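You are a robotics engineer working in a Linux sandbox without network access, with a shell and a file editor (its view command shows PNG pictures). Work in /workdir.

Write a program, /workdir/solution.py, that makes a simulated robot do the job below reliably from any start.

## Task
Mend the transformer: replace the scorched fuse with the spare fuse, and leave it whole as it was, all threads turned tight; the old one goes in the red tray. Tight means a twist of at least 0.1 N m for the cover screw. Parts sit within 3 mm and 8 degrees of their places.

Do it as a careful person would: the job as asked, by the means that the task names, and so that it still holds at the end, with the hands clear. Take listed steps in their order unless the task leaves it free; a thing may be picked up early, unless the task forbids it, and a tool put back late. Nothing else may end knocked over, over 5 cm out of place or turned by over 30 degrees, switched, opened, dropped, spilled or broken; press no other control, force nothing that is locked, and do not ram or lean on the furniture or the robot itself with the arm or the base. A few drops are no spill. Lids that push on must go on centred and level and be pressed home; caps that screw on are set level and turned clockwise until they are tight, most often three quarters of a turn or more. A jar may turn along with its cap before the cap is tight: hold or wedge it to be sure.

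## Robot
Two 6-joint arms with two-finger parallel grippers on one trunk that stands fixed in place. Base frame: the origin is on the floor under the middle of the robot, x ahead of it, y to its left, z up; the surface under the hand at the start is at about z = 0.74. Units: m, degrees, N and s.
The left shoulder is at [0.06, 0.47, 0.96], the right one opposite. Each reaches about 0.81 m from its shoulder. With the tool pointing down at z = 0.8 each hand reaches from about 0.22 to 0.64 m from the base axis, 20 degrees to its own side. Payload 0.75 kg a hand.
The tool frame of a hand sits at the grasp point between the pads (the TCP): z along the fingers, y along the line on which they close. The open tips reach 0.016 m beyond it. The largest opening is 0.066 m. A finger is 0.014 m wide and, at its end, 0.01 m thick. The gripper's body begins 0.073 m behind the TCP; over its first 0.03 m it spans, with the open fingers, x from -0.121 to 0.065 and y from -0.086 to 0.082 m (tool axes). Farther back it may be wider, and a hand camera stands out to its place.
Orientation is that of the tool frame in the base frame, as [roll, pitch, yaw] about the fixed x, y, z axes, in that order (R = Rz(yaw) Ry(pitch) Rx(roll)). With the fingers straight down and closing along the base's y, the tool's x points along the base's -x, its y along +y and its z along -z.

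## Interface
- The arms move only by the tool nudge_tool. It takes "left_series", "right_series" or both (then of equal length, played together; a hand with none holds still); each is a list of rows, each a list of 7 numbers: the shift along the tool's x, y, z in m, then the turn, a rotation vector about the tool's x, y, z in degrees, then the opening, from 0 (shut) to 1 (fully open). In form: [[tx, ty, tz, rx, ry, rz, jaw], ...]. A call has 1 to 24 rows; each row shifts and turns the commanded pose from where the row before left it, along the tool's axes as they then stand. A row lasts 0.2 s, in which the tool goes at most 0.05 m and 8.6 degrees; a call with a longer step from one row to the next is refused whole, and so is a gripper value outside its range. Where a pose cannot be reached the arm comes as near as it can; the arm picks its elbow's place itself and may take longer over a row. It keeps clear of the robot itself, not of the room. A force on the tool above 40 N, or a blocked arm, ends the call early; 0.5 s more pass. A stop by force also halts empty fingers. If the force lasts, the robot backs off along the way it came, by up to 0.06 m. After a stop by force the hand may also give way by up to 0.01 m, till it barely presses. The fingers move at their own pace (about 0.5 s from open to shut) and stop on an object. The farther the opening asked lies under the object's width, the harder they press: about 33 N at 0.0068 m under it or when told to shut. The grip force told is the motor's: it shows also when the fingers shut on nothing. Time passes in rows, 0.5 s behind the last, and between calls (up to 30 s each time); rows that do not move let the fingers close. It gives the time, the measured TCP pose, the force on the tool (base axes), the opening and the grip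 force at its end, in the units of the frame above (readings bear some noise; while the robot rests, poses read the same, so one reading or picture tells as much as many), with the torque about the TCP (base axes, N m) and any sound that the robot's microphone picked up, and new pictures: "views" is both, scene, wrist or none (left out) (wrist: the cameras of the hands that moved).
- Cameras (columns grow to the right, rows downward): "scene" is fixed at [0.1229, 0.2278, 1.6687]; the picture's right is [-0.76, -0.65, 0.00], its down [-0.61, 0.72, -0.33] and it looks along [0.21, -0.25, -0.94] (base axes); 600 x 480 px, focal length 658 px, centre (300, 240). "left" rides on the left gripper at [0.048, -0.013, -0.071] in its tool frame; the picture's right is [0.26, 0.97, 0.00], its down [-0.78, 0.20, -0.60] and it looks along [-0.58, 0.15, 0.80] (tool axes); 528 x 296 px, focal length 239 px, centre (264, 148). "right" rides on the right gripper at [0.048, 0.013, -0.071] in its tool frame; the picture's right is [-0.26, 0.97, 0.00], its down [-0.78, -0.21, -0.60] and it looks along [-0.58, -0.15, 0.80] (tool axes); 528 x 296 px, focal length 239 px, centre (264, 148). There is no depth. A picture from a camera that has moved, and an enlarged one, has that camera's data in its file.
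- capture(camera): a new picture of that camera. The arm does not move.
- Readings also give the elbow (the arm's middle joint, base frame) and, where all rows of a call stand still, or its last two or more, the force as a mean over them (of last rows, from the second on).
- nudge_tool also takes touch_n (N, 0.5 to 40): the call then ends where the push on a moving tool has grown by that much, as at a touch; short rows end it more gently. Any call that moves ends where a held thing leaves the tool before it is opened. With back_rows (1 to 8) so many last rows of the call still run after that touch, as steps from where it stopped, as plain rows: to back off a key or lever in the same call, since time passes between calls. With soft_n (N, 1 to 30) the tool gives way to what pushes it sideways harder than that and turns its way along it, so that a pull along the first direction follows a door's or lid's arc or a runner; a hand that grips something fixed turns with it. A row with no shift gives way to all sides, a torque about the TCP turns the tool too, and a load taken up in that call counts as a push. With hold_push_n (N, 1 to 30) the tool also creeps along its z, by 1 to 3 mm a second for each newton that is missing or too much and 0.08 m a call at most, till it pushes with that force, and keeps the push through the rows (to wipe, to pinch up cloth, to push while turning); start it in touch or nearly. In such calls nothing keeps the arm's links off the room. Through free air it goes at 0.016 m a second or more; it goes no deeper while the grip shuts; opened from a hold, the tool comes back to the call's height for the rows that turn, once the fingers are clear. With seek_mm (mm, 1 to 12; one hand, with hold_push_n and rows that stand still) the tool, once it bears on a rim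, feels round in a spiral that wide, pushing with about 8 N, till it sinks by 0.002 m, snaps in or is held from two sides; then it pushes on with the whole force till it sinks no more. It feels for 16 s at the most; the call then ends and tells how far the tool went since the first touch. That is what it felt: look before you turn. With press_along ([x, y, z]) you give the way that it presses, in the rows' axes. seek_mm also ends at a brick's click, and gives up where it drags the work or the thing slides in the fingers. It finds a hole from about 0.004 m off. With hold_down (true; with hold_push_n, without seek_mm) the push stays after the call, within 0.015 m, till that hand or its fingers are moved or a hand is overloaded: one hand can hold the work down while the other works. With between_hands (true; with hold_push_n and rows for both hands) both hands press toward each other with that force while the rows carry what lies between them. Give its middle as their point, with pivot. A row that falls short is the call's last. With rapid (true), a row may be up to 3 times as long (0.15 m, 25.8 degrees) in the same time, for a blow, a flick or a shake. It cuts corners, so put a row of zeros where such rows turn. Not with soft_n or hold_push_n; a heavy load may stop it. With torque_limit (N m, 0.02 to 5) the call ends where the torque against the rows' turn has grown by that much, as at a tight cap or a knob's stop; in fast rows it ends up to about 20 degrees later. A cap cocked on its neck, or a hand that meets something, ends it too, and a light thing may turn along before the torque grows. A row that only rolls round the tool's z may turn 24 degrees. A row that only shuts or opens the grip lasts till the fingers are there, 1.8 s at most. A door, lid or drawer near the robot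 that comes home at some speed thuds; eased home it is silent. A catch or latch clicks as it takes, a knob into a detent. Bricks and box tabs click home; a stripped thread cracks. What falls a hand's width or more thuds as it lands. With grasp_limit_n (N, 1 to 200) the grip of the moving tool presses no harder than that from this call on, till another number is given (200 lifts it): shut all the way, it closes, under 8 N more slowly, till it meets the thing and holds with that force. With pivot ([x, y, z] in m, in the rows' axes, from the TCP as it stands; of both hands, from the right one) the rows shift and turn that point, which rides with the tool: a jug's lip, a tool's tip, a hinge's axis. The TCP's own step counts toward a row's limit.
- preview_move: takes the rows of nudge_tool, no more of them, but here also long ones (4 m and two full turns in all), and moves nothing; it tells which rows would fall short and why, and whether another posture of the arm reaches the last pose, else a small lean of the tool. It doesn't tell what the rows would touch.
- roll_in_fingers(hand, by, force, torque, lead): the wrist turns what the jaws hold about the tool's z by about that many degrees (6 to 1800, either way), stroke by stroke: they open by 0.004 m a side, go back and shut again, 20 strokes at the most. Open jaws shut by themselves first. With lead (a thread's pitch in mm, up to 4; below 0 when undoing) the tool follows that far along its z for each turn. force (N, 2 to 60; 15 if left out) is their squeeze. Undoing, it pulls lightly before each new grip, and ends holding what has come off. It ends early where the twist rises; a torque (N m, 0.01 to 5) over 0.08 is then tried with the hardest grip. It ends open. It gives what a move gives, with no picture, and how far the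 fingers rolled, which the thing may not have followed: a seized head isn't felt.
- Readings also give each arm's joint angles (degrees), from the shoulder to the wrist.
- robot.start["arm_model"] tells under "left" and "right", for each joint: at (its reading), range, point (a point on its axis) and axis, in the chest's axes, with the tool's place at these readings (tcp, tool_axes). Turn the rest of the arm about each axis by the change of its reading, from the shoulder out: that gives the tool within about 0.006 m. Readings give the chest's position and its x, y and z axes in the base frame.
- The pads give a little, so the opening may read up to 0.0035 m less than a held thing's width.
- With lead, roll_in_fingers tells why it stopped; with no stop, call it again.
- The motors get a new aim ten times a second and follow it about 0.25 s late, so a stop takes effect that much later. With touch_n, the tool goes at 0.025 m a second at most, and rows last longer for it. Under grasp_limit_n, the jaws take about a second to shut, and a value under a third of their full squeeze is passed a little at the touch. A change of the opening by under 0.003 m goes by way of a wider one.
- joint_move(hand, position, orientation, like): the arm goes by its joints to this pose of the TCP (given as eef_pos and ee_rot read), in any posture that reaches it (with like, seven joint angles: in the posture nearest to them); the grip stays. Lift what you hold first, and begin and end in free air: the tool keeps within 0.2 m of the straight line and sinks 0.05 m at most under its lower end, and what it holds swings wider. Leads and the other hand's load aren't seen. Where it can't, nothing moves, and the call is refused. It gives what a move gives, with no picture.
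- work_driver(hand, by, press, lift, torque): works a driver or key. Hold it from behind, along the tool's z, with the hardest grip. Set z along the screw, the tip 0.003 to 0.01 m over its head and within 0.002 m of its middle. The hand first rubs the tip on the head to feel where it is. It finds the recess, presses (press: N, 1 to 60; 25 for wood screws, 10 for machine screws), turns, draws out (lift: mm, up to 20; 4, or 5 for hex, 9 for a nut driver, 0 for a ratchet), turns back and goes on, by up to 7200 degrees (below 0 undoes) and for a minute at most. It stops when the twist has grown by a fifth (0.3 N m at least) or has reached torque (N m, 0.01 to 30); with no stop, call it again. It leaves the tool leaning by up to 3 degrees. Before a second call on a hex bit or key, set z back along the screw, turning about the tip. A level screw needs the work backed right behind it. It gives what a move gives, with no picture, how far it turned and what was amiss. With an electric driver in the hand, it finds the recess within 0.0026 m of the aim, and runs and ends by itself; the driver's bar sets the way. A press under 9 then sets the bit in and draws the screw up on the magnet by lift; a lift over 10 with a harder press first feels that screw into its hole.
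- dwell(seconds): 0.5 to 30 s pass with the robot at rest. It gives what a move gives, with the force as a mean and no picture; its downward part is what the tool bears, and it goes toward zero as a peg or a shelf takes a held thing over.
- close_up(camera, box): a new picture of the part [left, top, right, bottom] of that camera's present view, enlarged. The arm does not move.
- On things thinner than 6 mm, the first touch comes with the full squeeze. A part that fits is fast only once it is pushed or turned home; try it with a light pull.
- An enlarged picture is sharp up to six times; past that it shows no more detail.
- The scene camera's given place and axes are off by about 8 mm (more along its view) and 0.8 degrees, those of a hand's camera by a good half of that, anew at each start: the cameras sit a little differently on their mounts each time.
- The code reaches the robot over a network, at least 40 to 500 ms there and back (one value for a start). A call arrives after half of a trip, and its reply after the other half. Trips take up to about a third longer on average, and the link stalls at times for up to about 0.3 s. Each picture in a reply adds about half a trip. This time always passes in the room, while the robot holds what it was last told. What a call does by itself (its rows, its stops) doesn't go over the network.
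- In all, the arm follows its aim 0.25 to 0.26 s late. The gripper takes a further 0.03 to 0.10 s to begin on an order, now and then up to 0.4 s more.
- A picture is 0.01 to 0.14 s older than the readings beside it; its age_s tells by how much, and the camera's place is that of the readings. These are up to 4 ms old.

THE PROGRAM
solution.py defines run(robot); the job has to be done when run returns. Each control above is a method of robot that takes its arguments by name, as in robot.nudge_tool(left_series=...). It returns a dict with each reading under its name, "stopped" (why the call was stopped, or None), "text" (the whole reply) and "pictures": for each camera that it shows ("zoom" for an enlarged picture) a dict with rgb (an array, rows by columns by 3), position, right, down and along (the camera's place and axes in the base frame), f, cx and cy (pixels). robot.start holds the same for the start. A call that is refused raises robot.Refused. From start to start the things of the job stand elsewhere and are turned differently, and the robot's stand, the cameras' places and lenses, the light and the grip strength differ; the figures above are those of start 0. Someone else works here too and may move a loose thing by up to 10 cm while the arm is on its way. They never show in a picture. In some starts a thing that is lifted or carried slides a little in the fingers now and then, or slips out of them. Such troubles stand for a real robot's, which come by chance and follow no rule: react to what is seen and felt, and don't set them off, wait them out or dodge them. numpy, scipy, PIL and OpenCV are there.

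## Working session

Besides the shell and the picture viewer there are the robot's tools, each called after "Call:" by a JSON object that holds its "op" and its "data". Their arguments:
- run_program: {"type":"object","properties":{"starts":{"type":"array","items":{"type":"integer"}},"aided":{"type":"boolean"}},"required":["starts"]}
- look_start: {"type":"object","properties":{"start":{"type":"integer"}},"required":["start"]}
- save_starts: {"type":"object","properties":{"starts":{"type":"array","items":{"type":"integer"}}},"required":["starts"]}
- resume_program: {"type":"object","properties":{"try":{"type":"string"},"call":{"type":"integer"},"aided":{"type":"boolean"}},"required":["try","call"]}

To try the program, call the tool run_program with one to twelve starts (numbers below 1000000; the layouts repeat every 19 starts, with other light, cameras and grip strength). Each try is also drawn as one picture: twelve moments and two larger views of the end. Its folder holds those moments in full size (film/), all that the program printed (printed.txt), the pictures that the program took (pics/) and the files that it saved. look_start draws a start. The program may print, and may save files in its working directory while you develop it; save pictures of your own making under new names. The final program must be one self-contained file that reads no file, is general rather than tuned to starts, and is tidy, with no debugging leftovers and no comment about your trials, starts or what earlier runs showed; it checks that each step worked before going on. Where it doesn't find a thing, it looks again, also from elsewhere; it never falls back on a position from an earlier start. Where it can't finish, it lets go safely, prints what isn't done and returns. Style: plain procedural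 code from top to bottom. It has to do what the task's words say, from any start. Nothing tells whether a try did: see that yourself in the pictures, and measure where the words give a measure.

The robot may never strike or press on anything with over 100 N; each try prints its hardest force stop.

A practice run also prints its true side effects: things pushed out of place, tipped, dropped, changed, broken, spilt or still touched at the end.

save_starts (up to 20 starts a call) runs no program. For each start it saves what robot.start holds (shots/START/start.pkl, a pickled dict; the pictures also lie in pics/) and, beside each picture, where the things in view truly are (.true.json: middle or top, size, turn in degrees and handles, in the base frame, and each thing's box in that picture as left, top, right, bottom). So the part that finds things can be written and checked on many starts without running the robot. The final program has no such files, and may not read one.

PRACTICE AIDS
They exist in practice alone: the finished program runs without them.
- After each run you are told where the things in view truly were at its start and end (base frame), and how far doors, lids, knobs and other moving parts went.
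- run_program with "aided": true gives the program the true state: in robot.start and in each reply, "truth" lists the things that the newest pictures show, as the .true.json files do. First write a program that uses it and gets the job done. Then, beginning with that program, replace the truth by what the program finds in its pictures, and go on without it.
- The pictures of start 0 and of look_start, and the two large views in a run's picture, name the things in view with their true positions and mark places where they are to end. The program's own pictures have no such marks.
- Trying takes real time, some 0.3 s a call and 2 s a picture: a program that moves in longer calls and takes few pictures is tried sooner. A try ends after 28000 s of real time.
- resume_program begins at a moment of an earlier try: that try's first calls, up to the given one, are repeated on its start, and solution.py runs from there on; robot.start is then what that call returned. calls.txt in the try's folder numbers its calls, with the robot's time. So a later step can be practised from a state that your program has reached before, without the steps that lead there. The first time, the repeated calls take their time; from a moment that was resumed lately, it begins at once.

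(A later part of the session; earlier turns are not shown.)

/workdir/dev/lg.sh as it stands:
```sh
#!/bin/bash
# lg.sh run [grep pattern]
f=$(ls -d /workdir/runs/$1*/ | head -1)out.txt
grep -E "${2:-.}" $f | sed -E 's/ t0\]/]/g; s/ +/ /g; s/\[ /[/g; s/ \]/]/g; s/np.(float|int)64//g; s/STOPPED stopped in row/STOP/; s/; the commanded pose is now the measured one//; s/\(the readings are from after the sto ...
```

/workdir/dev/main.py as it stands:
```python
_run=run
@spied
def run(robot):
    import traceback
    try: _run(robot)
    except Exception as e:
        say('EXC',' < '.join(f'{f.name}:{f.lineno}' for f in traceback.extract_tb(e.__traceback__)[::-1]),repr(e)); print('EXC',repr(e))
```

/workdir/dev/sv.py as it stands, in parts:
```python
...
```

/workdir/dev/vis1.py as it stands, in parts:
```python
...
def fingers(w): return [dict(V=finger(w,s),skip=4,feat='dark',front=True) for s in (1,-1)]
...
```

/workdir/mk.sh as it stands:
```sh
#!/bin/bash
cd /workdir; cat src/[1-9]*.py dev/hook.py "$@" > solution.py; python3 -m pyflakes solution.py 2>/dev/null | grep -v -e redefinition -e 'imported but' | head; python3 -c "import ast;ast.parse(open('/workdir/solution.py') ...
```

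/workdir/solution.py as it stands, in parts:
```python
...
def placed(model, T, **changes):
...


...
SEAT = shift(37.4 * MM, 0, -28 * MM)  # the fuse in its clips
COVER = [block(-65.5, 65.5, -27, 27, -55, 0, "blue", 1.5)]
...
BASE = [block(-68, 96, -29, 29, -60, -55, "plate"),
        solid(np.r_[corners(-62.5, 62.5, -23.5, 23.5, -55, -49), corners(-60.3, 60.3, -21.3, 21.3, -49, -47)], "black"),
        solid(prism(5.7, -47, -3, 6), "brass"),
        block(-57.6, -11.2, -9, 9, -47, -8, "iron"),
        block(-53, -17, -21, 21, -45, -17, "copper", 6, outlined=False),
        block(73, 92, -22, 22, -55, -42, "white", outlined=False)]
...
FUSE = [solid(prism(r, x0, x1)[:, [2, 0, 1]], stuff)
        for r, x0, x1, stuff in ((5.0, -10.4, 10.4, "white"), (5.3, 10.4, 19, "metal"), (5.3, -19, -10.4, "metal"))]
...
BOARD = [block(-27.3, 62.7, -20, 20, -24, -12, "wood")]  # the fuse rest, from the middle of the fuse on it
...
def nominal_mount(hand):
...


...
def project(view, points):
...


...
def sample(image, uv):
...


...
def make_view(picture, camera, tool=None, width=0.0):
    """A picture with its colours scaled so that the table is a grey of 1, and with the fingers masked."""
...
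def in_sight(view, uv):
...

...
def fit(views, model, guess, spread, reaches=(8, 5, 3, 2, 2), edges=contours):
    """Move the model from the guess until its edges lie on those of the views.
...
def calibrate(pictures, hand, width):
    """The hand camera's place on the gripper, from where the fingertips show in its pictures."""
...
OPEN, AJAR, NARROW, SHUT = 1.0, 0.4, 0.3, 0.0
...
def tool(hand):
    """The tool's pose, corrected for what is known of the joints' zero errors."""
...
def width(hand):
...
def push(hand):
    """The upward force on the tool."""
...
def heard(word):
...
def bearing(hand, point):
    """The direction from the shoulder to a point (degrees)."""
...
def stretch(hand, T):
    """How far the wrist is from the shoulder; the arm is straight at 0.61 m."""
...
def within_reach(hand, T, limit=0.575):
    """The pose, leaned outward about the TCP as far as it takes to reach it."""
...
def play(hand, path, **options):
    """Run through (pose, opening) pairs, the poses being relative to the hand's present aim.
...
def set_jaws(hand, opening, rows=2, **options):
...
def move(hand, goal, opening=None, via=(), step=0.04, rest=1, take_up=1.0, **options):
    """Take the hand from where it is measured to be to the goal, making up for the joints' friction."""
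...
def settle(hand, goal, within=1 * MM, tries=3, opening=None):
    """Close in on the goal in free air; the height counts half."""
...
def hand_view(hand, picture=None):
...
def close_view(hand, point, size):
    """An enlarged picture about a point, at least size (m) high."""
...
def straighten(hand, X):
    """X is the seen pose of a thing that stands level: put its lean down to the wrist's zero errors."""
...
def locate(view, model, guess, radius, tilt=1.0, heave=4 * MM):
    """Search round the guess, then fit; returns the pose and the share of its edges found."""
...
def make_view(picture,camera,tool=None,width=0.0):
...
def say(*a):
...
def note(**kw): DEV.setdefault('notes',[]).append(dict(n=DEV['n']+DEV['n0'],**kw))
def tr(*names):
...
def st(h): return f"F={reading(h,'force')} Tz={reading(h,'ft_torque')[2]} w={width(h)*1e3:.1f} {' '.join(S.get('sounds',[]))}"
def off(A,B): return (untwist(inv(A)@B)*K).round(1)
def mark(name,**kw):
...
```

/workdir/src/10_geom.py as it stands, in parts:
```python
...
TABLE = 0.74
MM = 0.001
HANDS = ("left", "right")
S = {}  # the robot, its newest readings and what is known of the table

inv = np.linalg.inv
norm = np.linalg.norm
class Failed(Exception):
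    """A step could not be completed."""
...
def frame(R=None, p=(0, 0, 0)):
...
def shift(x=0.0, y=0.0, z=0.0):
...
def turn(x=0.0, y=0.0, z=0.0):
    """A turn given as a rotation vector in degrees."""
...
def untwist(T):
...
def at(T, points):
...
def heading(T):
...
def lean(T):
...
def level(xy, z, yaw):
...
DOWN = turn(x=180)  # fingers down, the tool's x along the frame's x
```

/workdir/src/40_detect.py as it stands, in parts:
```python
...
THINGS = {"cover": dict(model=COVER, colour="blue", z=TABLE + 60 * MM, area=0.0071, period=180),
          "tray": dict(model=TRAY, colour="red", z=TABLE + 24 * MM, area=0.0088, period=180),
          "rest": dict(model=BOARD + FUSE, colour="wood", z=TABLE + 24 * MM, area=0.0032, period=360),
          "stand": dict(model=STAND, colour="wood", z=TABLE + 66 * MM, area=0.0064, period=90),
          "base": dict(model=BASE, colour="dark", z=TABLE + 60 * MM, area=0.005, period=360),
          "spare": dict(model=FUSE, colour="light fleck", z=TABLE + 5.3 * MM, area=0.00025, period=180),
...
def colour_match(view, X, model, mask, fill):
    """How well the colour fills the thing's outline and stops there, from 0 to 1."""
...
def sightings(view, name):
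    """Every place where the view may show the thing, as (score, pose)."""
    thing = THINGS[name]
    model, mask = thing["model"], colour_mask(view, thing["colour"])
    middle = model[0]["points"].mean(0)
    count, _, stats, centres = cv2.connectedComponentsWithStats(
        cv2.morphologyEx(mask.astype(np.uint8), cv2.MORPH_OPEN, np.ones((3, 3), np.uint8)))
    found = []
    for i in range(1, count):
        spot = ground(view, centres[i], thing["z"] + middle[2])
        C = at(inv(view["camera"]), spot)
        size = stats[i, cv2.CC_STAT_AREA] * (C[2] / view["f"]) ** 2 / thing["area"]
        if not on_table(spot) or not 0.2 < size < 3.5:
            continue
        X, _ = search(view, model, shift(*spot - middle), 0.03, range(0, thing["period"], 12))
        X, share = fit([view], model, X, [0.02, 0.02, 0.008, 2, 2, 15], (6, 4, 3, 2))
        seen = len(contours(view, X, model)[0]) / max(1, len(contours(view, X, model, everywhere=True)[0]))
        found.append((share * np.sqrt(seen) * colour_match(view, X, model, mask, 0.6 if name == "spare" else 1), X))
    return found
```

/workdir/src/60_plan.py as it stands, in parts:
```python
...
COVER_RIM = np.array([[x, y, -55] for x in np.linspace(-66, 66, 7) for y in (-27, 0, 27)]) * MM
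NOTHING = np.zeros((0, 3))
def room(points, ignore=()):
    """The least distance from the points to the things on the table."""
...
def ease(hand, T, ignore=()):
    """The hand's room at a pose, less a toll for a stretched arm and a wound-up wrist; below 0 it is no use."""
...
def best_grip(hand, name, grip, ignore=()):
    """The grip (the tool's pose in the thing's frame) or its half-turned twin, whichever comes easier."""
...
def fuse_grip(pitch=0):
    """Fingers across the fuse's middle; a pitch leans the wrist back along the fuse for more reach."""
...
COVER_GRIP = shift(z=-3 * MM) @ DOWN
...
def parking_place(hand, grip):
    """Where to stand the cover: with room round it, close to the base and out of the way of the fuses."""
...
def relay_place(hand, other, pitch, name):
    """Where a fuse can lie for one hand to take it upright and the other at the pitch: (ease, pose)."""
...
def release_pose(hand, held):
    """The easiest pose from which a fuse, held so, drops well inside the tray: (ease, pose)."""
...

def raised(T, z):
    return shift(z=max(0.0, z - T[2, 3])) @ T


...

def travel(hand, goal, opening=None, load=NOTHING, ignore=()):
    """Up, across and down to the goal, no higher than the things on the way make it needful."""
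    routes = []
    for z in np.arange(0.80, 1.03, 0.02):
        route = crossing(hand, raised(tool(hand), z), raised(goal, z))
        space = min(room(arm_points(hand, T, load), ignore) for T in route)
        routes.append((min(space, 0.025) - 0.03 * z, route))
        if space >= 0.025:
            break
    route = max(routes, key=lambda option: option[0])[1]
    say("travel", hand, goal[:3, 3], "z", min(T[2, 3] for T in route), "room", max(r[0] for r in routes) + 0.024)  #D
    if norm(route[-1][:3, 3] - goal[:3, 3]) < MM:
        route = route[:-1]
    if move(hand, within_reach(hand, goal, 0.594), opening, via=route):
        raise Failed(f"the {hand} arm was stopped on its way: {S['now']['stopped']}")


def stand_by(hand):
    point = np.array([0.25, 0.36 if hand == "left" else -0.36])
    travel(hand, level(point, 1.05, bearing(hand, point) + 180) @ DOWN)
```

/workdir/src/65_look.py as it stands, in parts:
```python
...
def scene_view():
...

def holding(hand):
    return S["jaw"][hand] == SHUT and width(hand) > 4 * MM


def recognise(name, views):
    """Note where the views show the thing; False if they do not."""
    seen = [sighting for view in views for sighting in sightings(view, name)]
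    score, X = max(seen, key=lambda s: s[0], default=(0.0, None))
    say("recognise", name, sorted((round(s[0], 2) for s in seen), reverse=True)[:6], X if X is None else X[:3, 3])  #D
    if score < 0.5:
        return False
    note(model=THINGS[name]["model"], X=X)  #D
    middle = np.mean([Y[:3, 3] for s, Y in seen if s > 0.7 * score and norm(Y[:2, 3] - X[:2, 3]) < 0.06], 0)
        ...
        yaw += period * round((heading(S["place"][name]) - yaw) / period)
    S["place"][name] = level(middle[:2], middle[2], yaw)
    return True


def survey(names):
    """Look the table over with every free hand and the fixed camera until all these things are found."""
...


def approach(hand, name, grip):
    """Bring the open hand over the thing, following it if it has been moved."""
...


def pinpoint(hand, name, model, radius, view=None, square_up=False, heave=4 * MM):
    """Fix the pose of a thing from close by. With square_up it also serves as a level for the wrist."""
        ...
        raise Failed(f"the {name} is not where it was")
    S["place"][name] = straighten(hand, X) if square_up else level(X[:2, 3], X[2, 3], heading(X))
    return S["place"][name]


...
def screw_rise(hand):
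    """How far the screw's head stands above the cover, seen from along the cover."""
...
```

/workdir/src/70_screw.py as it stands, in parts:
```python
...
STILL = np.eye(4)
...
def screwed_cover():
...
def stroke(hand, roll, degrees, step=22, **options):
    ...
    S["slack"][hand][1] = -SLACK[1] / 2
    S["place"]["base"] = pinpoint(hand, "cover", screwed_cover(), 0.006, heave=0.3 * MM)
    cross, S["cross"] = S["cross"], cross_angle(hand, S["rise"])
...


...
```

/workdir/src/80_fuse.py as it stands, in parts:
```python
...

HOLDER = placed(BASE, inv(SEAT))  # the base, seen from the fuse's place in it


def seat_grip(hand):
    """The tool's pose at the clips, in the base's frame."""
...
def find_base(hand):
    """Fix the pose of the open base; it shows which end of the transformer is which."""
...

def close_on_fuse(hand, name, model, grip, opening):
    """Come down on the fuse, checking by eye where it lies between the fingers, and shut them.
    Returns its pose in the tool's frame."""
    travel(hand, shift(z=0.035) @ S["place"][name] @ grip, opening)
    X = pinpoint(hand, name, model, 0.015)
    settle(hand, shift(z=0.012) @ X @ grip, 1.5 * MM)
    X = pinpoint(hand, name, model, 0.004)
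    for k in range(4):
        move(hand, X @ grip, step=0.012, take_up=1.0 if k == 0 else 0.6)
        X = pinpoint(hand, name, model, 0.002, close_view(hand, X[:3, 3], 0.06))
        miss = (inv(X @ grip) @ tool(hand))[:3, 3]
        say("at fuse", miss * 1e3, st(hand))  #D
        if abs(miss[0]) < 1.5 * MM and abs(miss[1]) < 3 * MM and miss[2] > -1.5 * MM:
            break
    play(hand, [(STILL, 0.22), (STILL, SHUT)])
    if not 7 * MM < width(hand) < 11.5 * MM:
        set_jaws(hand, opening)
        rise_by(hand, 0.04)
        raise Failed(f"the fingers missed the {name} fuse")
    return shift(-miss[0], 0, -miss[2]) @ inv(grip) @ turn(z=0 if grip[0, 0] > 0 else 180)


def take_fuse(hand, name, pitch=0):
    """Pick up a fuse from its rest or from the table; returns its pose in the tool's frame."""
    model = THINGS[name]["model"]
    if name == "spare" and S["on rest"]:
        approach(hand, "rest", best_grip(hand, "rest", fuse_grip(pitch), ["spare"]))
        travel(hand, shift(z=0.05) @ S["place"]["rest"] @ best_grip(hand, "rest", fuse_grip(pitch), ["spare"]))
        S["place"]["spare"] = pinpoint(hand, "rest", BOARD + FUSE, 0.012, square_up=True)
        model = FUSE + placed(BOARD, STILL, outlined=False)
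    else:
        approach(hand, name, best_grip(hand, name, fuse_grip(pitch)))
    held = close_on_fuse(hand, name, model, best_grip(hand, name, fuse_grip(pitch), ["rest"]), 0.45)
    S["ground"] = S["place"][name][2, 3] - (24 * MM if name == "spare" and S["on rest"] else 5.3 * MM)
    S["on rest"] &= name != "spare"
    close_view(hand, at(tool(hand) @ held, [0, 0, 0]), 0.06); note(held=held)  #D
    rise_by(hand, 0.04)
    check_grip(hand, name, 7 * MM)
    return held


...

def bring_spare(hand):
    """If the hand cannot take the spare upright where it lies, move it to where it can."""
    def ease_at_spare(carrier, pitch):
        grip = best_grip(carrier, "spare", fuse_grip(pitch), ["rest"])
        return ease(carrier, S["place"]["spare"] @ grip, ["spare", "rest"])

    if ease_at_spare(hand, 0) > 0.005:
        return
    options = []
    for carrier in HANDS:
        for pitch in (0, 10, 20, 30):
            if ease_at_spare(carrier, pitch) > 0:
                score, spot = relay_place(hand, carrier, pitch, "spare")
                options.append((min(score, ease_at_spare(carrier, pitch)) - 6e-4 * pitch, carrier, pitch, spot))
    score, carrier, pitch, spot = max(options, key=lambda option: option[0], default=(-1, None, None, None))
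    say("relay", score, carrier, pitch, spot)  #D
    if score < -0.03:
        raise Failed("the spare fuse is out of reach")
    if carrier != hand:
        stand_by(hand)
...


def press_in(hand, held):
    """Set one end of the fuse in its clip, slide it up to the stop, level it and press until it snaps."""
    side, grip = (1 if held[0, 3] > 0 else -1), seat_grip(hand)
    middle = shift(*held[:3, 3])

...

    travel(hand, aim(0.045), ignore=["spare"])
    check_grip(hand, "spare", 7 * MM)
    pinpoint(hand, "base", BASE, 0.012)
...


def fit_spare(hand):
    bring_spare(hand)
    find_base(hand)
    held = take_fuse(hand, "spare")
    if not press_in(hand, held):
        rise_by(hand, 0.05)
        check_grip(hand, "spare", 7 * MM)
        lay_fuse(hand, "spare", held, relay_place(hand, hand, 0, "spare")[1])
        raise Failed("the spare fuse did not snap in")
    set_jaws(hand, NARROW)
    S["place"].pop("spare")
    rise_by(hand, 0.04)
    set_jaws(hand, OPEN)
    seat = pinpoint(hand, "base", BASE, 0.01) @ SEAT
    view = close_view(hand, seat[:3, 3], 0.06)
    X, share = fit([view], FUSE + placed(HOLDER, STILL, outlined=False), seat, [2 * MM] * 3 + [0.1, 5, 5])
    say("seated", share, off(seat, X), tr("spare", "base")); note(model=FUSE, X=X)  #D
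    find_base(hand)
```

```bash
cd /workdir; python3 - <<'E'
def sub(p,a,b,n=1):
    s=open(p).read(); assert s.count(a)>=1,(p,a); open(p,'w').write(s.replace(a,b) if n==0 else s.replace(a,b,n))
sub('src/40_detect.py','''        found.append((share * np.sqrt(seen) * colour_match(view, X, model, mask, 0.6 if name == "spare" else 1), X))''',
'''        if name == "spare":  # round and shiny, it is light on one side only
            found.append((np.sqrt(share * seen) * colour_match(view, X, model, mask, 0.6), X))
        else:
            found.append((share * np.sqrt(seen) * colour_match(view, X, model, mask, 1.0), X))''')
sub('src/60_plan.py','''def raised(T, z):''','''def viewpoint(hand, point):
    """A pose from which the hand's camera sees the point beyond the shut fingers."""
    poses = [level(point[:2], point[2], bearing(hand, point) + 180 - roll) @ DOWN @ turn(y=-pitch) @ shift(0.02, 0, -0.17)
             for pitch in range(0, 46, 5) for roll in (0, -30, 30, -60, 60)]
    return max(poses, key=lambda T: ease(hand, T) - 2e-4 * lean(T))


def raised(T, z):''')
sub('src/65_look.py','''def recognise(name, views):''','''def remember(name, X):
    """Note a thing's place; the base goes with a seated cover, and the spare with its rest."""
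    S["place"][name] = X
    if name == "cover" and S["where"]["cover"] == "base":
        S["place"]["base"] = X
    if name == "rest" and S["where"]["spare"] == "rest":
        S["place"]["spare"] = X
    return X


def recognise(name, views):''')
sub('src/65_look.py','''    score, X = max(seen, key=lambda s: s[0], default=(0.0, None))
''','''    if name in FUSES:
        seen = [(score, X) for score, X in seen if room(X[None, :3, 3], [*FUSES, "rest"]) > 0]
    score, X = max(seen, key=lambda s: s[0], default=(0.0, None))
''')
sub('src/65_look.py','''    S["place"][name] = level(middle[:2], middle[2], yaw)
''','''    remember(name, level(middle[:2], middle[2], yaw))
''')
sub('src/65_look.py','''    S["place"][name] = straighten(hand, X) if square_up else level(X[:2, 3], X[2, 3], heading(X))
    return S["place"][name]
''','''    return remember(name, straighten(hand, X) if square_up else level(X[:2, 3], X[2, 3], heading(X)))


def look_at_tray(hand):
    """Find the tray from close by, following it if it has been moved; returns the view."""
    for _ in range(4):
        before = S["place"]["tray"][:3, 3]
        travel(hand, viewpoint(hand, before), ignore=FUSES)
        view = hand_view(hand)
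        if not recognise("tray", [view]):
            survey(["tray"])
        elif norm(S["place"]["tray"][:2, 3] - before[:2]) < 0.05:
            return view
    raise Failed("cannot get a good look at the tray")


def tray_filled(view):
    """Whether a patch of the tray's floor as large as a good part of a fuse is not red."""
    floor = np.array([[x, y, -19] for x in range(-48, 49, 2) for y in range(-33, 34, 2)]) * MM
    uv = project(view, at(S["place"]["tray"], floor))
    colour = sample(view["colour"], uv[in_sight(view, uv)])
    redness = colour[:, 0] / colour[:, 1].clip(0.02)
    say("tray filled", 4 * (redness < 0.62 * np.median(redness)).sum(), tr("scorched", "tray"))  #D
    return 4 * (redness < 0.62 * np.median(redness)).sum() > 50
''')
sub('src/10_geom.py','''HANDS = ("left", "right")
''','''HANDS = ("left", "right")
FUSES = ("spare", "scorched")
''')
sub('src/70_screw.py','''    S["place"]["base"] = pinpoint(hand, "cover", screwed_cover(), 0.006, heave=0.3 * MM)''','''    pinpoint(hand, "cover", screwed_cover(), 0.006, heave=0.3 * MM)''')
E
cat > src/75_cover.py <<'E'
# ---------------------------------------------------------------- the cover

def rise_by(hand, height, opening=None):
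    """Straight up, as far as the arm allows."""
    move(hand, within_reach(hand, shift(z=height) @ tool(hand), 0.594), opening, step=0.015)


def check_grip(hand):
    name = S["load"][hand][0]
    if width(hand) < (0.048 if name == "cover" else 7 * MM):
        raise Failed(f"the {name} slipped out of the fingers")


def cover_in_hand(hand):
    """The cover's pose in the tool's frame, looked up anew in case it has slid."""
    check_grip(hand)
    held = S["load"][hand][1]
    X, share = fit([hand_view(hand)], COVER, tool(hand) @ held, [5 * MM, 0.5 * MM, 3 * MM, 1, 4, 1.5])
    say("cover in hand", share, off(tool(hand) @ held, X), st(hand), tr("cover")); note(model=COVER, X=X)  #D
    if share > 0.5:
        S["load"][hand] = ("cover", inv(tool(hand)) @ X)
    return S["load"][hand][1]


def take_cover(hand):
    """Grip the cover across its middle and lift it clear; returns its pose in the tool's frame."""
    approach(hand, "cover", best_grip(hand, "cover", COVER_GRIP, ["base"]))
    grip = best_grip(hand, "cover", COVER_GRIP, ["base"])
    travel(hand, S["place"]["cover"] @ shift(z=0.05) @ grip, OPEN)
    X = pinpoint(hand, "cover", COVER, 0.012, square_up=True)
    settle(hand, X @ shift(z=0.028) @ grip, 1.5 * MM)
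    X = pinpoint(hand, "cover", COVER, 0.004)
    move(hand, X @ grip, step=0.012)
    X = pinpoint(hand, "cover", COVER, 0.004)
    play(hand, [(STILL, 0.85), (STILL, SHUT)])
    S["load"][hand], S["where"]["cover"] = ("cover", inv(tool(hand)) @ X), "hand"
    say("took cover", off(inv(grip), cover_in_hand(hand)))  #D
    rise_by(hand, 0.03)
    rise_by(hand, 0.037)
    return cover_in_hand(hand)


def set_cover(hand, X):
    """Carry the cover to the pose X, lower it until it bears and let go; False if it hangs up on the way."""
    held = S["load"][hand][1]
    travel(hand, X @ shift(z=0.075) @ inv(held), load=at(held, COVER_RIM), ignore=["cover"])
    held = cover_in_hand(hand)
    settle(hand, X @ shift(z=0.064) @ inv(held), 1.5 * MM)
    for z in (0.04, 0.018, 0.011, 0.003):
        move(hand, X @ shift(z=z) @ inv(held), step=0.012)
        say("lower", off(X, tool(hand) @ held), st(hand))  #D
        check_grip(hand)
        if push(hand) > 14:
            break
    if (inv(X) @ tool(hand) @ held)[2, 3] > 0.012:
        rise_by(hand, 0.06)
        return False
    play(hand, [(STILL, SHUT)] * 6, hold_push_n=3)
    say("bears", off(X, tool(hand) @ held), st(hand))  #D
    play(hand, [(STILL, 0.85), (STILL, OPEN)])
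    S["place"]["cover"], S["where"]["cover"] = X, "table"
    del S["load"][hand]
    rise_by(hand, 0.045)
    return True


def park_cover(hand):
    spot = parking_place(hand, inv(S["load"][hand][1]))
    spot[2, 3] = S["place"]["base"][2, 3] - 5 * MM
    if not set_cover(hand, spot):
        raise Failed("the cover cannot be put down")
    pinpoint(hand, "cover", COVER, 0.012)
    say("parked", tr("cover", "base", "screw"))  #D


def open_transformer(hand):
    """Lift the cover, with the loose screw in it, and stand it on the table."""
    if S["where"]["cover"] != "table":
        take_cover(hand)
        park_cover(hand)


def close_transformer(hand):
    """Put the cover back; it is home when it sits level at its old height with the screw standing in the post."""
    if S["where"]["cover"] == "base":
        open_transformer(hand)
        find_base(hand)
    take_cover(hand)
    if not set_cover(hand, S["place"]["base"]):
        raise Failed("the cover does not go down over the base")
    X, share = locate(hand_view(hand), COVER, S["place"]["base"], 0.012, tilt=3)
    error = untwist(inv(S["place"]["base"]) @ X)
    S["where"]["cover"] = "base"
    pinpoint(hand, "cover", COVER, 0.012)
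    say("closed", error * K, tr("cover", "base", "screw"))  #D
    if abs(error[2]) > 3 * MM or norm(error[3:5]) > np.radians(3) or screw_rise(hand) < 3 * MM:
        raise Failed("the cover does not sit right")


E
python3 - <<'E'
def sub(p,a,b,n=1):
    s=open(p).read(); assert s.count(a)>=1,(p,a); open(p,'w').write(s.replace(a,b) if n==0 else s.replace(a,b,n))
p='/workdir/src/80_fuse.py'; s=open(p).read()
a=s.index('def close_on_fuse'); b=s.index('def bring_spare')
s=s[:a]+'''def close_on_fuse(hand, name, model, grip, opening):
    """Come down on the fuse, checking by eye where it lies between the fingers, and shut them."""
    travel(hand, shift(z=0.035) @ S["place"][name] @ grip, opening)
    X = pinpoint(hand, name, model, 0.015)
    settle(hand, shift(z=0.012) @ X @ grip, 1.5 * MM)
    X = pinpoint(hand, name, model, 0.004)
    for k in range(4):
        move(hand, X @ grip, step=0.012, take_up=1.0 if k == 0 else 0.6)
        X = pinpoint(hand, name, model, 0.002, close_view(hand, X[:3, 3], 0.06))
        miss = (inv(X @ grip) @ tool(hand))[:3, 3]
        say("at fuse", miss * 1e3, st(hand))  #D
        if abs(miss[0]) < 1.5 * MM and abs(miss[1]) < 3 * MM and miss[2] > -1.5 * MM:
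            break
    play(hand, [(STILL, 0.22), (STILL, SHUT)])
    if not 7 * MM < width(hand) < 11.5 * MM:
        raise Failed(f"the fingers missed the {name} fuse")
    S["load"][hand] = (name, shift(-miss[0], 0, -miss[2]) @ inv(grip) @ turn(z=0 if grip[0, 0] > 0 else 180))
    S["ground"][hand] = X[2, 3] - {"table": 5.3, "rest": 24, "clips": 32}[S["where"][name]] * MM
    S["where"][name] = "hand"
    close_view(hand, X[:3, 3], 0.06); note(held=S["load"][hand][1]); say("gripped", name, tr(name))  #D


def pull_fuse(hand, name):
    """Draw a fuse out of the clips, a little at a time, since the light base comes up with it at first."""
    find_base(hand)
    S["place"][name] = S["place"]["base"] @ SEAT
    close_on_fuse(hand, name, THINGS[name]["model"] + HOLDER, inv(SEAT) @ seat_grip(hand) @ shift(z=-MM), AJAR)
    for _ in range(6):
        rise_by(hand, 0.007)
        say("pull", st(hand))  #D
        if heard("pop"):
            break
    rise_by(hand, 0.035)
    check_grip(hand)


def take_fuse(hand, name, pitch=0):
    """Pick up a fuse from where it is."""
    model = THINGS[name]["model"]
    if S["where"][name] == "clips":
        return pull_fuse(hand, name)
    if S["where"][name] == "rest":
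        approach(hand, "rest", best_grip(hand, "rest", fuse_grip(pitch), ["spare"]))
        travel(hand, shift(z=0.05) @ S["place"]["rest"] @ best_grip(hand, "rest", fuse_grip(pitch), ["spare"]))
        pinpoint(hand, "rest", BOARD + FUSE, 0.012, square_up=True)
        model = FUSE + placed(BOARD, STILL, outlined=False)
    else:
        approach(hand, name, best_grip(hand, name, fuse_grip(pitch)))
    close_on_fuse(hand, name, model, best_grip(hand, name, fuse_grip(pitch), ["rest"]), 0.45)
    rise_by(hand, 0.04)
    check_grip(hand)


def lay_fuse(hand, X):
    """Lay the held fuse on the table at the pose X."""
    name, held = S["load"][hand]
    X = max((X @ turn(z=flip) for flip in (0, 180)), key=lambda Y: ease(hand, Y @ inv(held), [name]))
    X[2, 3] = S["ground"][hand] + 5.3 * MM
    travel(hand, shift(z=0.04) @ X @ inv(held), ignore=[name])
    check_grip(hand)
    settle(hand, shift(z=0.018) @ X @ inv(held), 2 * MM)
    move(hand, shift(z=0.004) @ X @ inv(held), step=0.01)
    play(hand, [(STILL, SHUT)] * 5, hold_push_n=2, press_along=list(tool(hand)[2, :3] * -1))
    say("laid", off(X, tool(hand) @ held), st(hand))  #D
    play(hand, [(STILL, 0.2), (STILL, NARROW), (STILL, AJAR)])
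    S["place"][name], S["where"][name] = X, "table"
    del S["load"][hand]
    rise_by(hand, 0.05)
    hand_view(hand); say("lies", tr(name))  #D


def drop_in_tray(hand):
    """Let the old fuse go low inside the tray; False if this hand cannot get there."""
    held = S["load"][hand][1]
    if release_pose(hand, held)[0] < 0:
        return False
    look_at_tray(hand)
    score, T = release_pose(hand, held)
    say("release", score, lean(T))  #D
    if score < 0:
        return False
    travel(hand, within_reach(hand, shift(z=0.035) @ T, 0.592), ignore=["scorched"])
    move(hand, T, step=0.012)
    say("over tray", off(T, tool(hand)), st(hand))  #D
    check_grip(hand)
    set_jaws(hand, NARROW, 3)
    S["place"]["scorched"], S["where"]["scorched"] = level(T[:2, 3], TABLE + 5.3 * MM, 0), "table"
    del S["load"][hand]
    rise_by(hand, 0.05, SHUT)
    return True


def bin_old_fuse(hand):
    """Take the old fuse to the tray, by way of the table and the other hand if it must be."""
    if S["where"]["scorched"] != "tray":
        if S["where"]["scorched"] == "table":
            hand, pitch = fetcher("scorched")
            take_fuse(hand, "scorched", pitch)
        else:
            take_fuse(hand, "scorched")
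        if not drop_in_tray(hand):
            other = HANDS[hand == "left"]
            _, spot, pitch = max(((*relay_place(hand, other, p, "scorched"), p) for p in (0, 10, 20)),
                                 key=lambda option: option[0] - 4e-4 * option[2])
            lay_fuse(hand, spot)
            hand = other
            take_fuse(hand, "scorched", pitch)
            if not drop_in_tray(hand):
                raise Failed("the tray is out of reach")
        if not tray_filled(look_at_tray(hand)) and not tray_filled_from_above():
            raise Failed("the scorched fuse is not in the tray")
    S["where"]["scorched"] = "tray"
    S["place"].pop("scorched", None)


def tray_filled_from_above():
    """Look into the tray from other sides, since its near wall hides a strip of its floor."""
    return any(recognise("tray", [view]) and tray_filled(view) for view in overview(*OVERVIEWS[0]))


def ease_at_fuse(hand, name, pitch):
    grip = best_grip(hand, name, fuse_grip(pitch), ["rest"])
    return ease(hand, S["place"][name] @ grip, [name, "rest"])


def fetcher(name):
    """The hand and the pitch with which a fuse is easiest to pick up."""
    return max(((hand, pitch) for hand in HANDS for pitch in PITCHES),
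               key=lambda way: ease_at_fuse(way[0], name, way[1]) - 6e-4 * way[1])


'''+s[b:]
a=s.index('def bring_spare'); b=s.index('def press_in')
s=s[:a]+'''def bring_spare(hand):
    """If the hand cannot take the spare upright where it lies, move it to where it can."""
    if S["where"]["spare"] == "clips" or ease_at_fuse(hand, "spare", 0) > 0.005:
        return
    options = []
    for carrier in HANDS:
        for pitch in PITCHES:
            if ease_at_fuse(carrier, "spare", pitch) > 0:
                score, spot = relay_place(hand, carrier, pitch, "spare")
                options.append((min(score, ease_at_fuse(carrier, "spare", pitch)) - 6e-4 * pitch, carrier, pitch, spot))
    score, carrier, pitch, spot = max(options, key=lambda option: option[0], default=(-1, None, None, None))
    say("relay", score, carrier, pitch, spot if spot is None else spot[:2, 3])  #D
    if score < -0.03:
        raise Failed("the spare fuse is out of reach")
    take_fuse(carrier, "spare", pitch)
    lay_fuse(carrier, spot)


'''+s[b:]
s=s.replace('''def press_in(hand, held):''','''def press_in(hand):''').replace('''    side, grip = (1 if held[0, 3] > 0 else -1), seat_grip(hand)
''','''    held = S["load"][hand][1]
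    side, grip = (1 if held[0, 3] > 0 else -1), seat_grip(hand)
''').replace('check_grip(hand, "spare", 7 * MM)','check_grip(hand)')
a=s.index('def fit_spare')
s=s[:a]+'''def fit_spare(hand):
    bring_spare(hand)
    find_base(hand)
    take_fuse(hand, "spare")
    if not press_in(hand):
        raise Failed("the spare fuse did not snap in")
    set_jaws(hand, NARROW)
    S["place"].pop("spare")
    S["where"]["spare"] = "clips"
    del S["load"][hand]
    rise_by(hand, 0.04)
    set_jaws(hand, OPEN)
    seat = pinpoint(hand, "base", BASE, 0.01) @ SEAT
    view = close_view(hand, seat[:3, 3], 0.06)
    X, share = fit([view], FUSE + placed(HOLDER, STILL, outlined=False), seat, [2 * MM] * 3 + [0.1, 5, 5])
    say("seated", share, off(seat, X), tr("spare", "base")); note(model=FUSE, X=X)  #D
    find_base(hand)


'''
s=s.replace('''HOLDER = placed(BASE, inv(SEAT))  # the base, seen from the fuse's place in it
''','''HOLDER = placed(BASE, inv(SEAT))  # the base, seen from the fuse's place in it
PITCHES = (0, 10, 20, 30)
''')
open(p,'w').write(s)

p='/workdir/src/65_look.py'; s=open(p).read()
a=s.index('def survey'); b=s.index('def approach')
s=s[:a]+'''OVERVIEWS = ((0.3, 1.08, 22, (0.32, 0.12)), (0.36, 1.02, 30, (0.42, 0.2)))


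def overview(x, z, pitch, ys):
    """Views of the whole table from the fixed camera and from every free hand."""
    for hand in HANDS:
        stand_by(hand)
    views = [scene_view()]
    for hand in [hand for hand in HANDS if hand not in S["load"]]:
        shots = []
        for y in ys:
            pose = shift(x, y if hand == "left" else -y, z) @ turn(y=pitch) @ turn(z=180) @ DOWN
            travel(hand, within_reach(hand, pose), OPEN)
            shots.append((S["robot"].capture(camera=hand)["pictures"][hand], tool(hand)))
        if hand not in S["mount"]:
            pictures = [S["robot"].start["pictures"][hand]] + [picture for picture, _ in shots]
            S["mount"][hand], share = calibrate(pictures, hand, width(hand))
            say("mount", hand, share, off(nominal_mount(hand), S["mount"][hand]))  #D
        views += [make_view(picture, T @ S["mount"][hand], T, width(hand)) for picture, T in shots]
        stand_by(hand)
    return views


def survey(names):
    """Look the table over until all these things are found."""
    for sweep in OVERVIEWS:
        views = overview(*sweep)
        names = [name for name in names if not recognise(name, views)]
        if not names:
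            return
    raise Failed("cannot find the " + " or the ".join(names))


'''+s[b:]
a=s.index('def holding'); b=s.index('def remember')
s=s[:a]+s[b:]
open(p,'w').write(s)

sub('/workdir/src/60_plan.py','''    """Up, across and down to the goal, no higher than the things on the way make it needful."""
    routes = []
''','''    """Up, across and down to the goal, no higher than the things on the way make it needful.
    The other hand is first sent out of the way."""
    if S["at work"] - {hand} and make_way:
        stand_by(HANDS[hand == "left"])
    S["at work"].add(hand)
    routes = []
''')
sub('/workdir/src/60_plan.py','''def travel(hand, goal, opening=None, load=NOTHING, ignore=()):''','''def travel(hand, goal, opening=None, load=NOTHING, ignore=(), make_way=True):''')
sub('/workdir/src/60_plan.py','''    point = np.array([0.25, 0.36 if hand == "left" else -0.36])
    travel(hand, level(point, 1.05, bearing(hand, point) + 180) @ DOWN)
''','''    if hand in S["at work"]:
        point = np.array([0.25, 0.36 if hand == "left" else -0.36])
        travel(hand, level(point, 1.05, bearing(hand, point) + 180) @ DOWN, make_way=False)
        S["at work"].remove(hand)


''')
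E
cat > src/90_run.py <<'E'
# ---------------------------------------------------------------- the job

def begin(robot):
    start = robot.start
    S.clear()
    S.update(robot=robot, now=start, model=start["arm_model"], sounds=[], place={}, mount={}, load={}, ground={})
    S["lens"] = {hand: {key: start["pictures"][hand][key] for key in ("f", "cx", "cy")} for hand in HANDS}
    S["jaw"] = {hand: OPEN for hand in HANDS}
    S["slack"] = {hand: np.zeros(6) for hand in HANDS}
    S["zero"] = {hand: np.zeros(6) for hand in HANDS}
    S["where"] = {"cover": "base", "scorched": "clips", "spare": "rest"}
    S["at work"] = set(HANDS)


def working_hand():
    """Of the hands that reach the transformer with ease, the one nearer to the spare."""
    reach = {hand: stretch(hand, S["place"]["cover"] @ DOWN) for hand in HANDS}
    able = [hand for hand in HANDS if reach[hand] < 0.535] or [min(HANDS, key=reach.get)]
    return min(able, key=lambda hand: stretch(hand, S["place"]["spare"] @ DOWN))


def find_things(_):
    for hand in HANDS:
        move(hand, within_reach(hand, raised(tool(hand), 1.05)))
    survey(["cover", "tray", "rest", "stand"])
    S["hand"] = working_hand()
    say("hand", S["hand"])  #D


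def regroup():
    """After a mishap: put down what is still held, lift the hands clear and find out where a lost thing went."""
    for hand in sorted(S["at work"]):
        name, held = S["load"].get(hand, (None, None))
        if name and width(hand) > 7 * MM:
            rise_by(hand, 0.04)
            if name == "cover":
                park_cover(hand)
            else:
                lay_fuse(hand, relay_place(hand, hand, 0, name)[1])
        else:
            if name:
                X = tool(hand) @ held
                S["place"][name], S["where"][name] = level(X[:2, 3], THINGS[name]["z"], heading(X)), "table"
                del S["load"][hand]
            set_jaws(hand, max(S["jaw"][hand], AJAR))
            rise_by(hand, 0.05)


def attempt(step):
    """Try a step a few times; True once it has passed its checks."""
    for count in range(4):
        try:
            if count:
                regroup()
            step(S.get("hand"))
            return True
        except (Failed, S["robot"].Refused) as trouble:
            print(f"{step.__name__}: {trouble}")
            say("TROUBLE", step.__name__, trouble, tr("cover", "base", "screw", "spare", "scorched", "tray"))  #D
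    return False


def withdraw():
    try:
        regroup()
        for hand in HANDS:
            stand_by(hand)
    except (Failed, S["robot"].Refused) as trouble:
        print(f"withdraw: {trouble}")


STEPS = [(find_things, "find the things"),
         (loosen_screw, "undo the cover screw"),
         (open_transformer, "take the cover off"),
         (bin_old_fuse, "put the scorched fuse in the tray"),
         (fit_spare, "fit the spare fuse"),
         (close_transformer, "put the cover back"),
         (tighten_screw, "tighten the cover screw")]


def run(robot):
    begin(robot)
    for i, (step, _) in enumerate(STEPS):
        mark(step.__name__)  #D
        if not attempt(step):
            print("Not done: " + "; ".join(words for _, words in STEPS[i:]))
            break
    withdraw()
E
./mk.sh dev/main.py; grep -n "lost\|on rest\|holding" solution.py
```

```text
1430:    """After a mishap: put down what is still held, lift the hands clear and find out where a lost thing went."""
```

Call:
{"op": "run_program", "data": {"starts": [4,2], "aided": true}}

```text
start 4: the program ran to its end; ended at 495 s after 356 calls; force stops 0; side effects: none; picture: runs/029_start4/film.png
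truly, at the start (base frame, m): transformer base middle [0.333, -0.075, 0.768], turned -119.0 degrees; blue transformer cover middle [0.34, -0.063, 0.772], turned -119.0 degrees; spare fuse middle [0.277, 0.166, 0.764], turned -92.0 degrees; cover screw middle [0.34, -0.063, 0.796], turned -119.0 degrees; red tray top [0.44, 0.13, 0.744], turned -90.0 degrees; wooden fuse rest middle [0.277, 0.148, 0.751], turned -92.0 degrees; orange screwdriver middle [0.452, -0.318, 0.85], turned -123.0 degrees; red tray middle [0.44, 0.13, 0.752], turned -90.0 degrees; wooden tool stand middle [0.455, -0.314, 0.773], turned -117.0 degrees
truly, at the end (base frame, m): transformer base middle [0.333, -0.087, 0.768], turned -113.0 degrees; blue transformer cover middle [0.338, -0.074, 0.772], turned -113.0 degrees; spare fuse middle [0.324, -0.108, 0.772], turned -113.0 degrees; cover screw middle [0.336, -0.074, 0.802], turned -108.0 degrees; scorched fuse middle [0.439, 0.141, 0.749], turned -124.0 degrees; red tray top [0.44, 0.13, 0.744], turned -90.0 degrees; orange screwdriver middle [0.452, -0.318, 0.85], turned -123.0 degrees; wooden tool stand middle [0.455, -0.314, 0.773], turned -117.0 degrees; wooden fuse rest middle [0.277, 0.148, 0.751], turned -92.0 degrees; red tray middle [0.44, 0.13, 0.752], turned -90.0 degrees
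tighten_screw: the cover screw is not to be seen
tighten_screw: the cover screw is not to be seen
tighten_screw: the cover screw is not to be seen
tighten_screw: the cover screw is not to be seen
Not done: tighten the cover screw

start 2: the program ran to its end; ended at 365 s after 222 calls; force stops 0; side effects: none; picture: runs/029_start2/film.png
truly, at the start (base frame, m): transformer base middle [0.3, -0.183, 0.768], turned -86.0 degrees; blue transformer cover middle [0.299, -0.169, 0.772], turned -86.0 degrees; spare fuse middle [0.225, 0.092, 0.764], turned -90.0 degrees; cover screw middle [0.299, -0.169, 0.796], turned -86.0 degrees; red tray top [0.357, -0.023, 0.744], turned -18.0 degrees; red tray middle [0.357, -0.023, 0.752], turned -18.0 degrees; orange screwdriver middle [0.432, -0.26, 0.85], turned -77.0 degrees; wooden fuse rest middle [0.225, 0.074, 0.751], turned -90.0 degrees; wooden tool stand middle [0.431, -0.255, 0.773], turned -71.0 degrees; transformer leaflet middle [0.662, -0.046, 0.873], turned -88.0 degrees
truly, at the end (base frame, m): transformer base middle [0.297, -0.193, 0.768], turned -86.0 degrees; blue transformer cover middle [0.283, -0.354, 0.767], turned -101.0 degrees; spare fuse middle [0.225, 0.092, 0.764], turned -90.0 degrees; cover screw middle [0.283, -0.354, 0.791], turned 58.0 degrees; scorched fuse middle [0.356, -0.017, 0.749], turned -126.0 degrees; red tray top [0.357, -0.023, 0.744], turned -18.0 degrees; orange screwdriver middle [0.432, -0.26, 0.85], turned -77.0 degrees; wooden tool stand middle [0.431, -0.255, 0.773], turned -71.0 degrees; cream cord switch middle [0.42, 0.6, 0.748], turned -20.0 degrees; wooden fuse rest middle [0.225, 0.074, 0.751], turned -90.0 degrees
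fit_spare: the spare is not where it was
fit_spare: the spare is not where it was
fit_spare: the spare is not where it was
fit_spare: the spare is not where it was
Not done: fit the spare fuse; put the cover back; tighten the cover screw
```

```bash
cd /workdir; dev/lg.sh 029_start4 'MARK|rise|above|press|seated|closed|lower|bears|tray f|lies|gripped|at fuse|TROUBLE' 190 | grep -v lag | tail -42; echo; dev/lg.sh 029_start2 'locate|TROUBLE|at fuse|rest' 150 | tail -12; dev/lg.sh 029_start2 ' rise -| rise [0-9.]* \[' 
```

```text
20 t36 rise -.564 [screw [.34, -.063, .796] y-119] [cover [.34, -.063, .772] y-119]
121 t190 rise 7.54 [screw [.344, -.066, .802] y-21] [cover [.343, -.065, .772] y-113]
121 t190 MARK open_transformer
142 t221 lower [1.1 1.6 38.5 .3 .4 .] F=[-.1, -.8, 2.4] Tz=0.02 w=53.8 
143 t222 lower [1.5 1.4 19.1 -. -.3 .1] F=[1.9, .9, 2.3] Tz=-.03 w=53.8 
144 t223 lower [-. 1.7 9.7 .1 -. .2] F=[.2, .0, 3.5] Tz=-.04 w=53.8 
145 t224 lower [-1.8 -.1 1.9 .3 .4 -.2] F=[-8.6, -7.9, 1.8] Tz=-.02 w=53.8 
146 t226 bears [.7 -1.3 .1 .1 .1 -.1] F=[-4.8, -3.4, 7.7] Tz=0.02 w=53.8 
149 t229 MARK bin_old_fuse
160 t238 at fuse [.98 .49 .12] F=[1.3, 1.9, 3.4] Tz=0.04 w=25.8 
162 t240 gripped scorched [scorched [.328, -.101, .772] y-113]
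174 t257 tray filled 324 [scorched [.439, .141, .749] y-124 t4] [tray [.44, .13, .752] y-90]
174 t257 MARK fit_spare
185 t277 at fuse [4.62 -2.48 -.72] F=[-4.3, 6.4, 2.4] Tz=0.03 w=30.0 
187 t278 at fuse [-.65 -.38 -.11] F=[-3.7, 5.5, 3.2] Tz=-.03 w=30.0 
189 t280 gripped spare [spare [.278, .166, .765] y-93 t20]
197 t291 lies [spare [.281, .041, .745] y-33 t22]
213 t312 at fuse [.18 .18 -.11] F=[-.7, -2.1, 5.8] Tz=0.06 w=29.9 
215 t313 gripped spare [spare [.281, .041, .745] y-33 t21]
223 t322 above [-.5 -.6 -.5 .1 -.2 .1] F=[.9, 1.6, 3.8] Tz=-.01 w=8.9 [spare [.328, -.103, .782] y-113 t23] [base [.334, -.085, .768] y-113]
225 t325 press 8 [-1.4 -. -3.9 . -.1 -.1] F=[-4.6, -7.4, 11.5] Tz=-.04 w=8.9 [spare [.328, -.102, .775] y-113 t25] [base [.334, -.085, .768] y-113]
227 t329 press 2 [1.2 1. -4.6 .4 -1.5 -.9] F=[8.5, 10.6, 6.6] Tz=0.09 w=8.9 [spare [.326, -.104, .776] y-112 t26] [base [.334, -.085, .768] y-113]
229 t332 press 8 [3.7 .7 -2.5 .5 6.2 -.3] F=[.3, 1.2, 11.1] Tz=-.06 w=8.9 [spare [.325, -.106, .773] y-113 t23] [base [.334, -.085, .768] y-113]
231 t334 press 20 [3.8 .8 .1 .5 6.4 -.3] F=[-4.0, -5.0, 24.0] Tz=-.03 w=8.9 heard: snap [spare [.325, -.106, .772] y-113 t23] [base [.334, -.085, .768] y-113]
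237 t341 seated .718 [1.7 -.2 2. . -1.9 -1.6] [spare [.324, -.108, .772] y-113 t23] [base [.333, -.086, .768] y-113]
242 t345 MARK close_transformer
261 t364 lower [. .4 41.5 .1 -.1 -.2] F=[.6, .9, 2.5] Tz=0.04 w=53.5 
262 t366 lower [. -.5 17.7 -.1 .2 .5] F=[.3, 1.1, 1.6] Tz=0.06 w=53.5 
263 t367 lower [.5 -1.3 10.8 -.3 -. .1] F=[-2.0, -3.3, 1.5] Tz=0.05 w=53.5 
264 t368 lower [-. -2.6 3.8 -.1 .1 -.4] F=[.2, 1.1, 3.3] Tz=-.09 w=53.6 
265 t370 bears [-. -2.7 1.6 . .1 -.5] F=[-1.8, -3.5, 6.4] Tz=-.03 w=53.5 
269 t372 closed [2.45 -3.28 -.1 .27 -.03 -.52] [cover [.339, -.073, .772] y-113] [base [.333, -.086, .768] y-113] [screw [.337, -.072, .802] y-27 t29]
272 t374 rise 7.414 [screw [.337, -.072, .802] y-27 t29] [cover [.339, -.073, .772] y-113]
272 t374 MARK tighten_screw
277 t379 rise 7.19 [screw [.337, -.072, .802] y-27 t29] [cover [.339, -.073, .772] y-113]
290 t397 TROUBLE tighten_screw the cover screw is not to be seen [cover [.338, -.074, .772] y-113] [base [.333, -.087, .768] y-113] [screw [.336, -.075, .802] y108 t33] [spare [.324, -.108, 
297 t407 rise 1.908 [screw [.336, -.075, .802] y108 t33] [cover [.338, -.074, .772] y-113]
311 t425 TROUBLE tighten_screw the cover screw is not to be seen [cover [.338, -.074, .772] y-113] [base [.333, -.087, .768] y-113] [screw [.337, -.076, .802] y-133 t29] [spare [.324, -.108,
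318 t435 rise 2.218 [screw [.337, -.076, .802] y-133 t29] [cover [.338, -.074, .772] y-113]
324 t442 TROUBLE tighten_screw the cover screw is not to be seen [cover [.338, -.074, .772] y-113] [base [.333, -.087, .768] y-113] [screw [.337, -.076, .802] y-133 t29] [spare [.324, -.108,
331 t452 rise 2.159 [screw [.337, -.076, .802] y-133 t29] [cover [.338, -.074, .772] y-113]
353 t487 TROUBLE tighten_screw the cover screw is not to be seen [cover [.338, -.074, .772] y-113] [base [.333, -.087, .768] y-113] [screw [.336, -.074, .802] y-108 t31] [spare [.324, -.108,

202 t333 recognise rest [(0.56)] [.22 .06 .76]
204 t336 locate .628 [-1. -.3 -.2 -.1 1.4 -.1]
206 t338 locate .14 [-4.9 -1.8 .6 . -. -1.4]
206 t338 TROUBLE fit_spare the spare is not where it was [cover [.283, -.354, .767] y-101] [base [.297, -.193, .768] y-86] [screw [.283, -.354, .791] 
210 t345 locate .921 [-5.2 3.4 .2 .6 1.3 -.2]
210 t345 locate .472 [3.7 -3.3 . -.7 -.5 -.3]
212 t348 locate .815 [.7 -.4 .2 .1 -.2 -.1]
213 t348 locate .81 [-.1 .1 .1 -. . -.]
215 t352 recognise rest [(0.69)] [.22 .1 .76]
217 t355 locate .808 [1.1 3.8 -1.2 1.2 -. -.1]
219 t357 locate .432 [9.5 .8 .5 . -. 3.4]
219 t357 TROUBLE fit_spare the spare is not where it was [cover [.283, -.354, .767] y-101] [base [.297, -.193, .768] y-86] [screw [.283, -.354, .791] 
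20 t44 rise 1.084 [screw [.299, -.169, .796] y-86] [cover [.299, -.169, .772] y-86]
117 t211 rise 6.869 [screw [.299, -.172, .802] y73] [cover [.299, -.172, .772] y-86]
```

```bash
cd /workdir; python3 dev/sv.py 029_start4 3 0.9 237 259 269 272 277 290 >/dev/null; cp tmp/v.png tmp/a.png; python3 dev/sv.py 029_start2 3 0.9 202 204 206 215 217 219 > /dev/null; python3 -c "
import cv2,numpy as np
cv2.imwrite('tmp/v.png',np.vstack([cv2.imread('tmp/a.png'),cv2.imread('tmp/v.png')]))"
```

```text
(no output)
```

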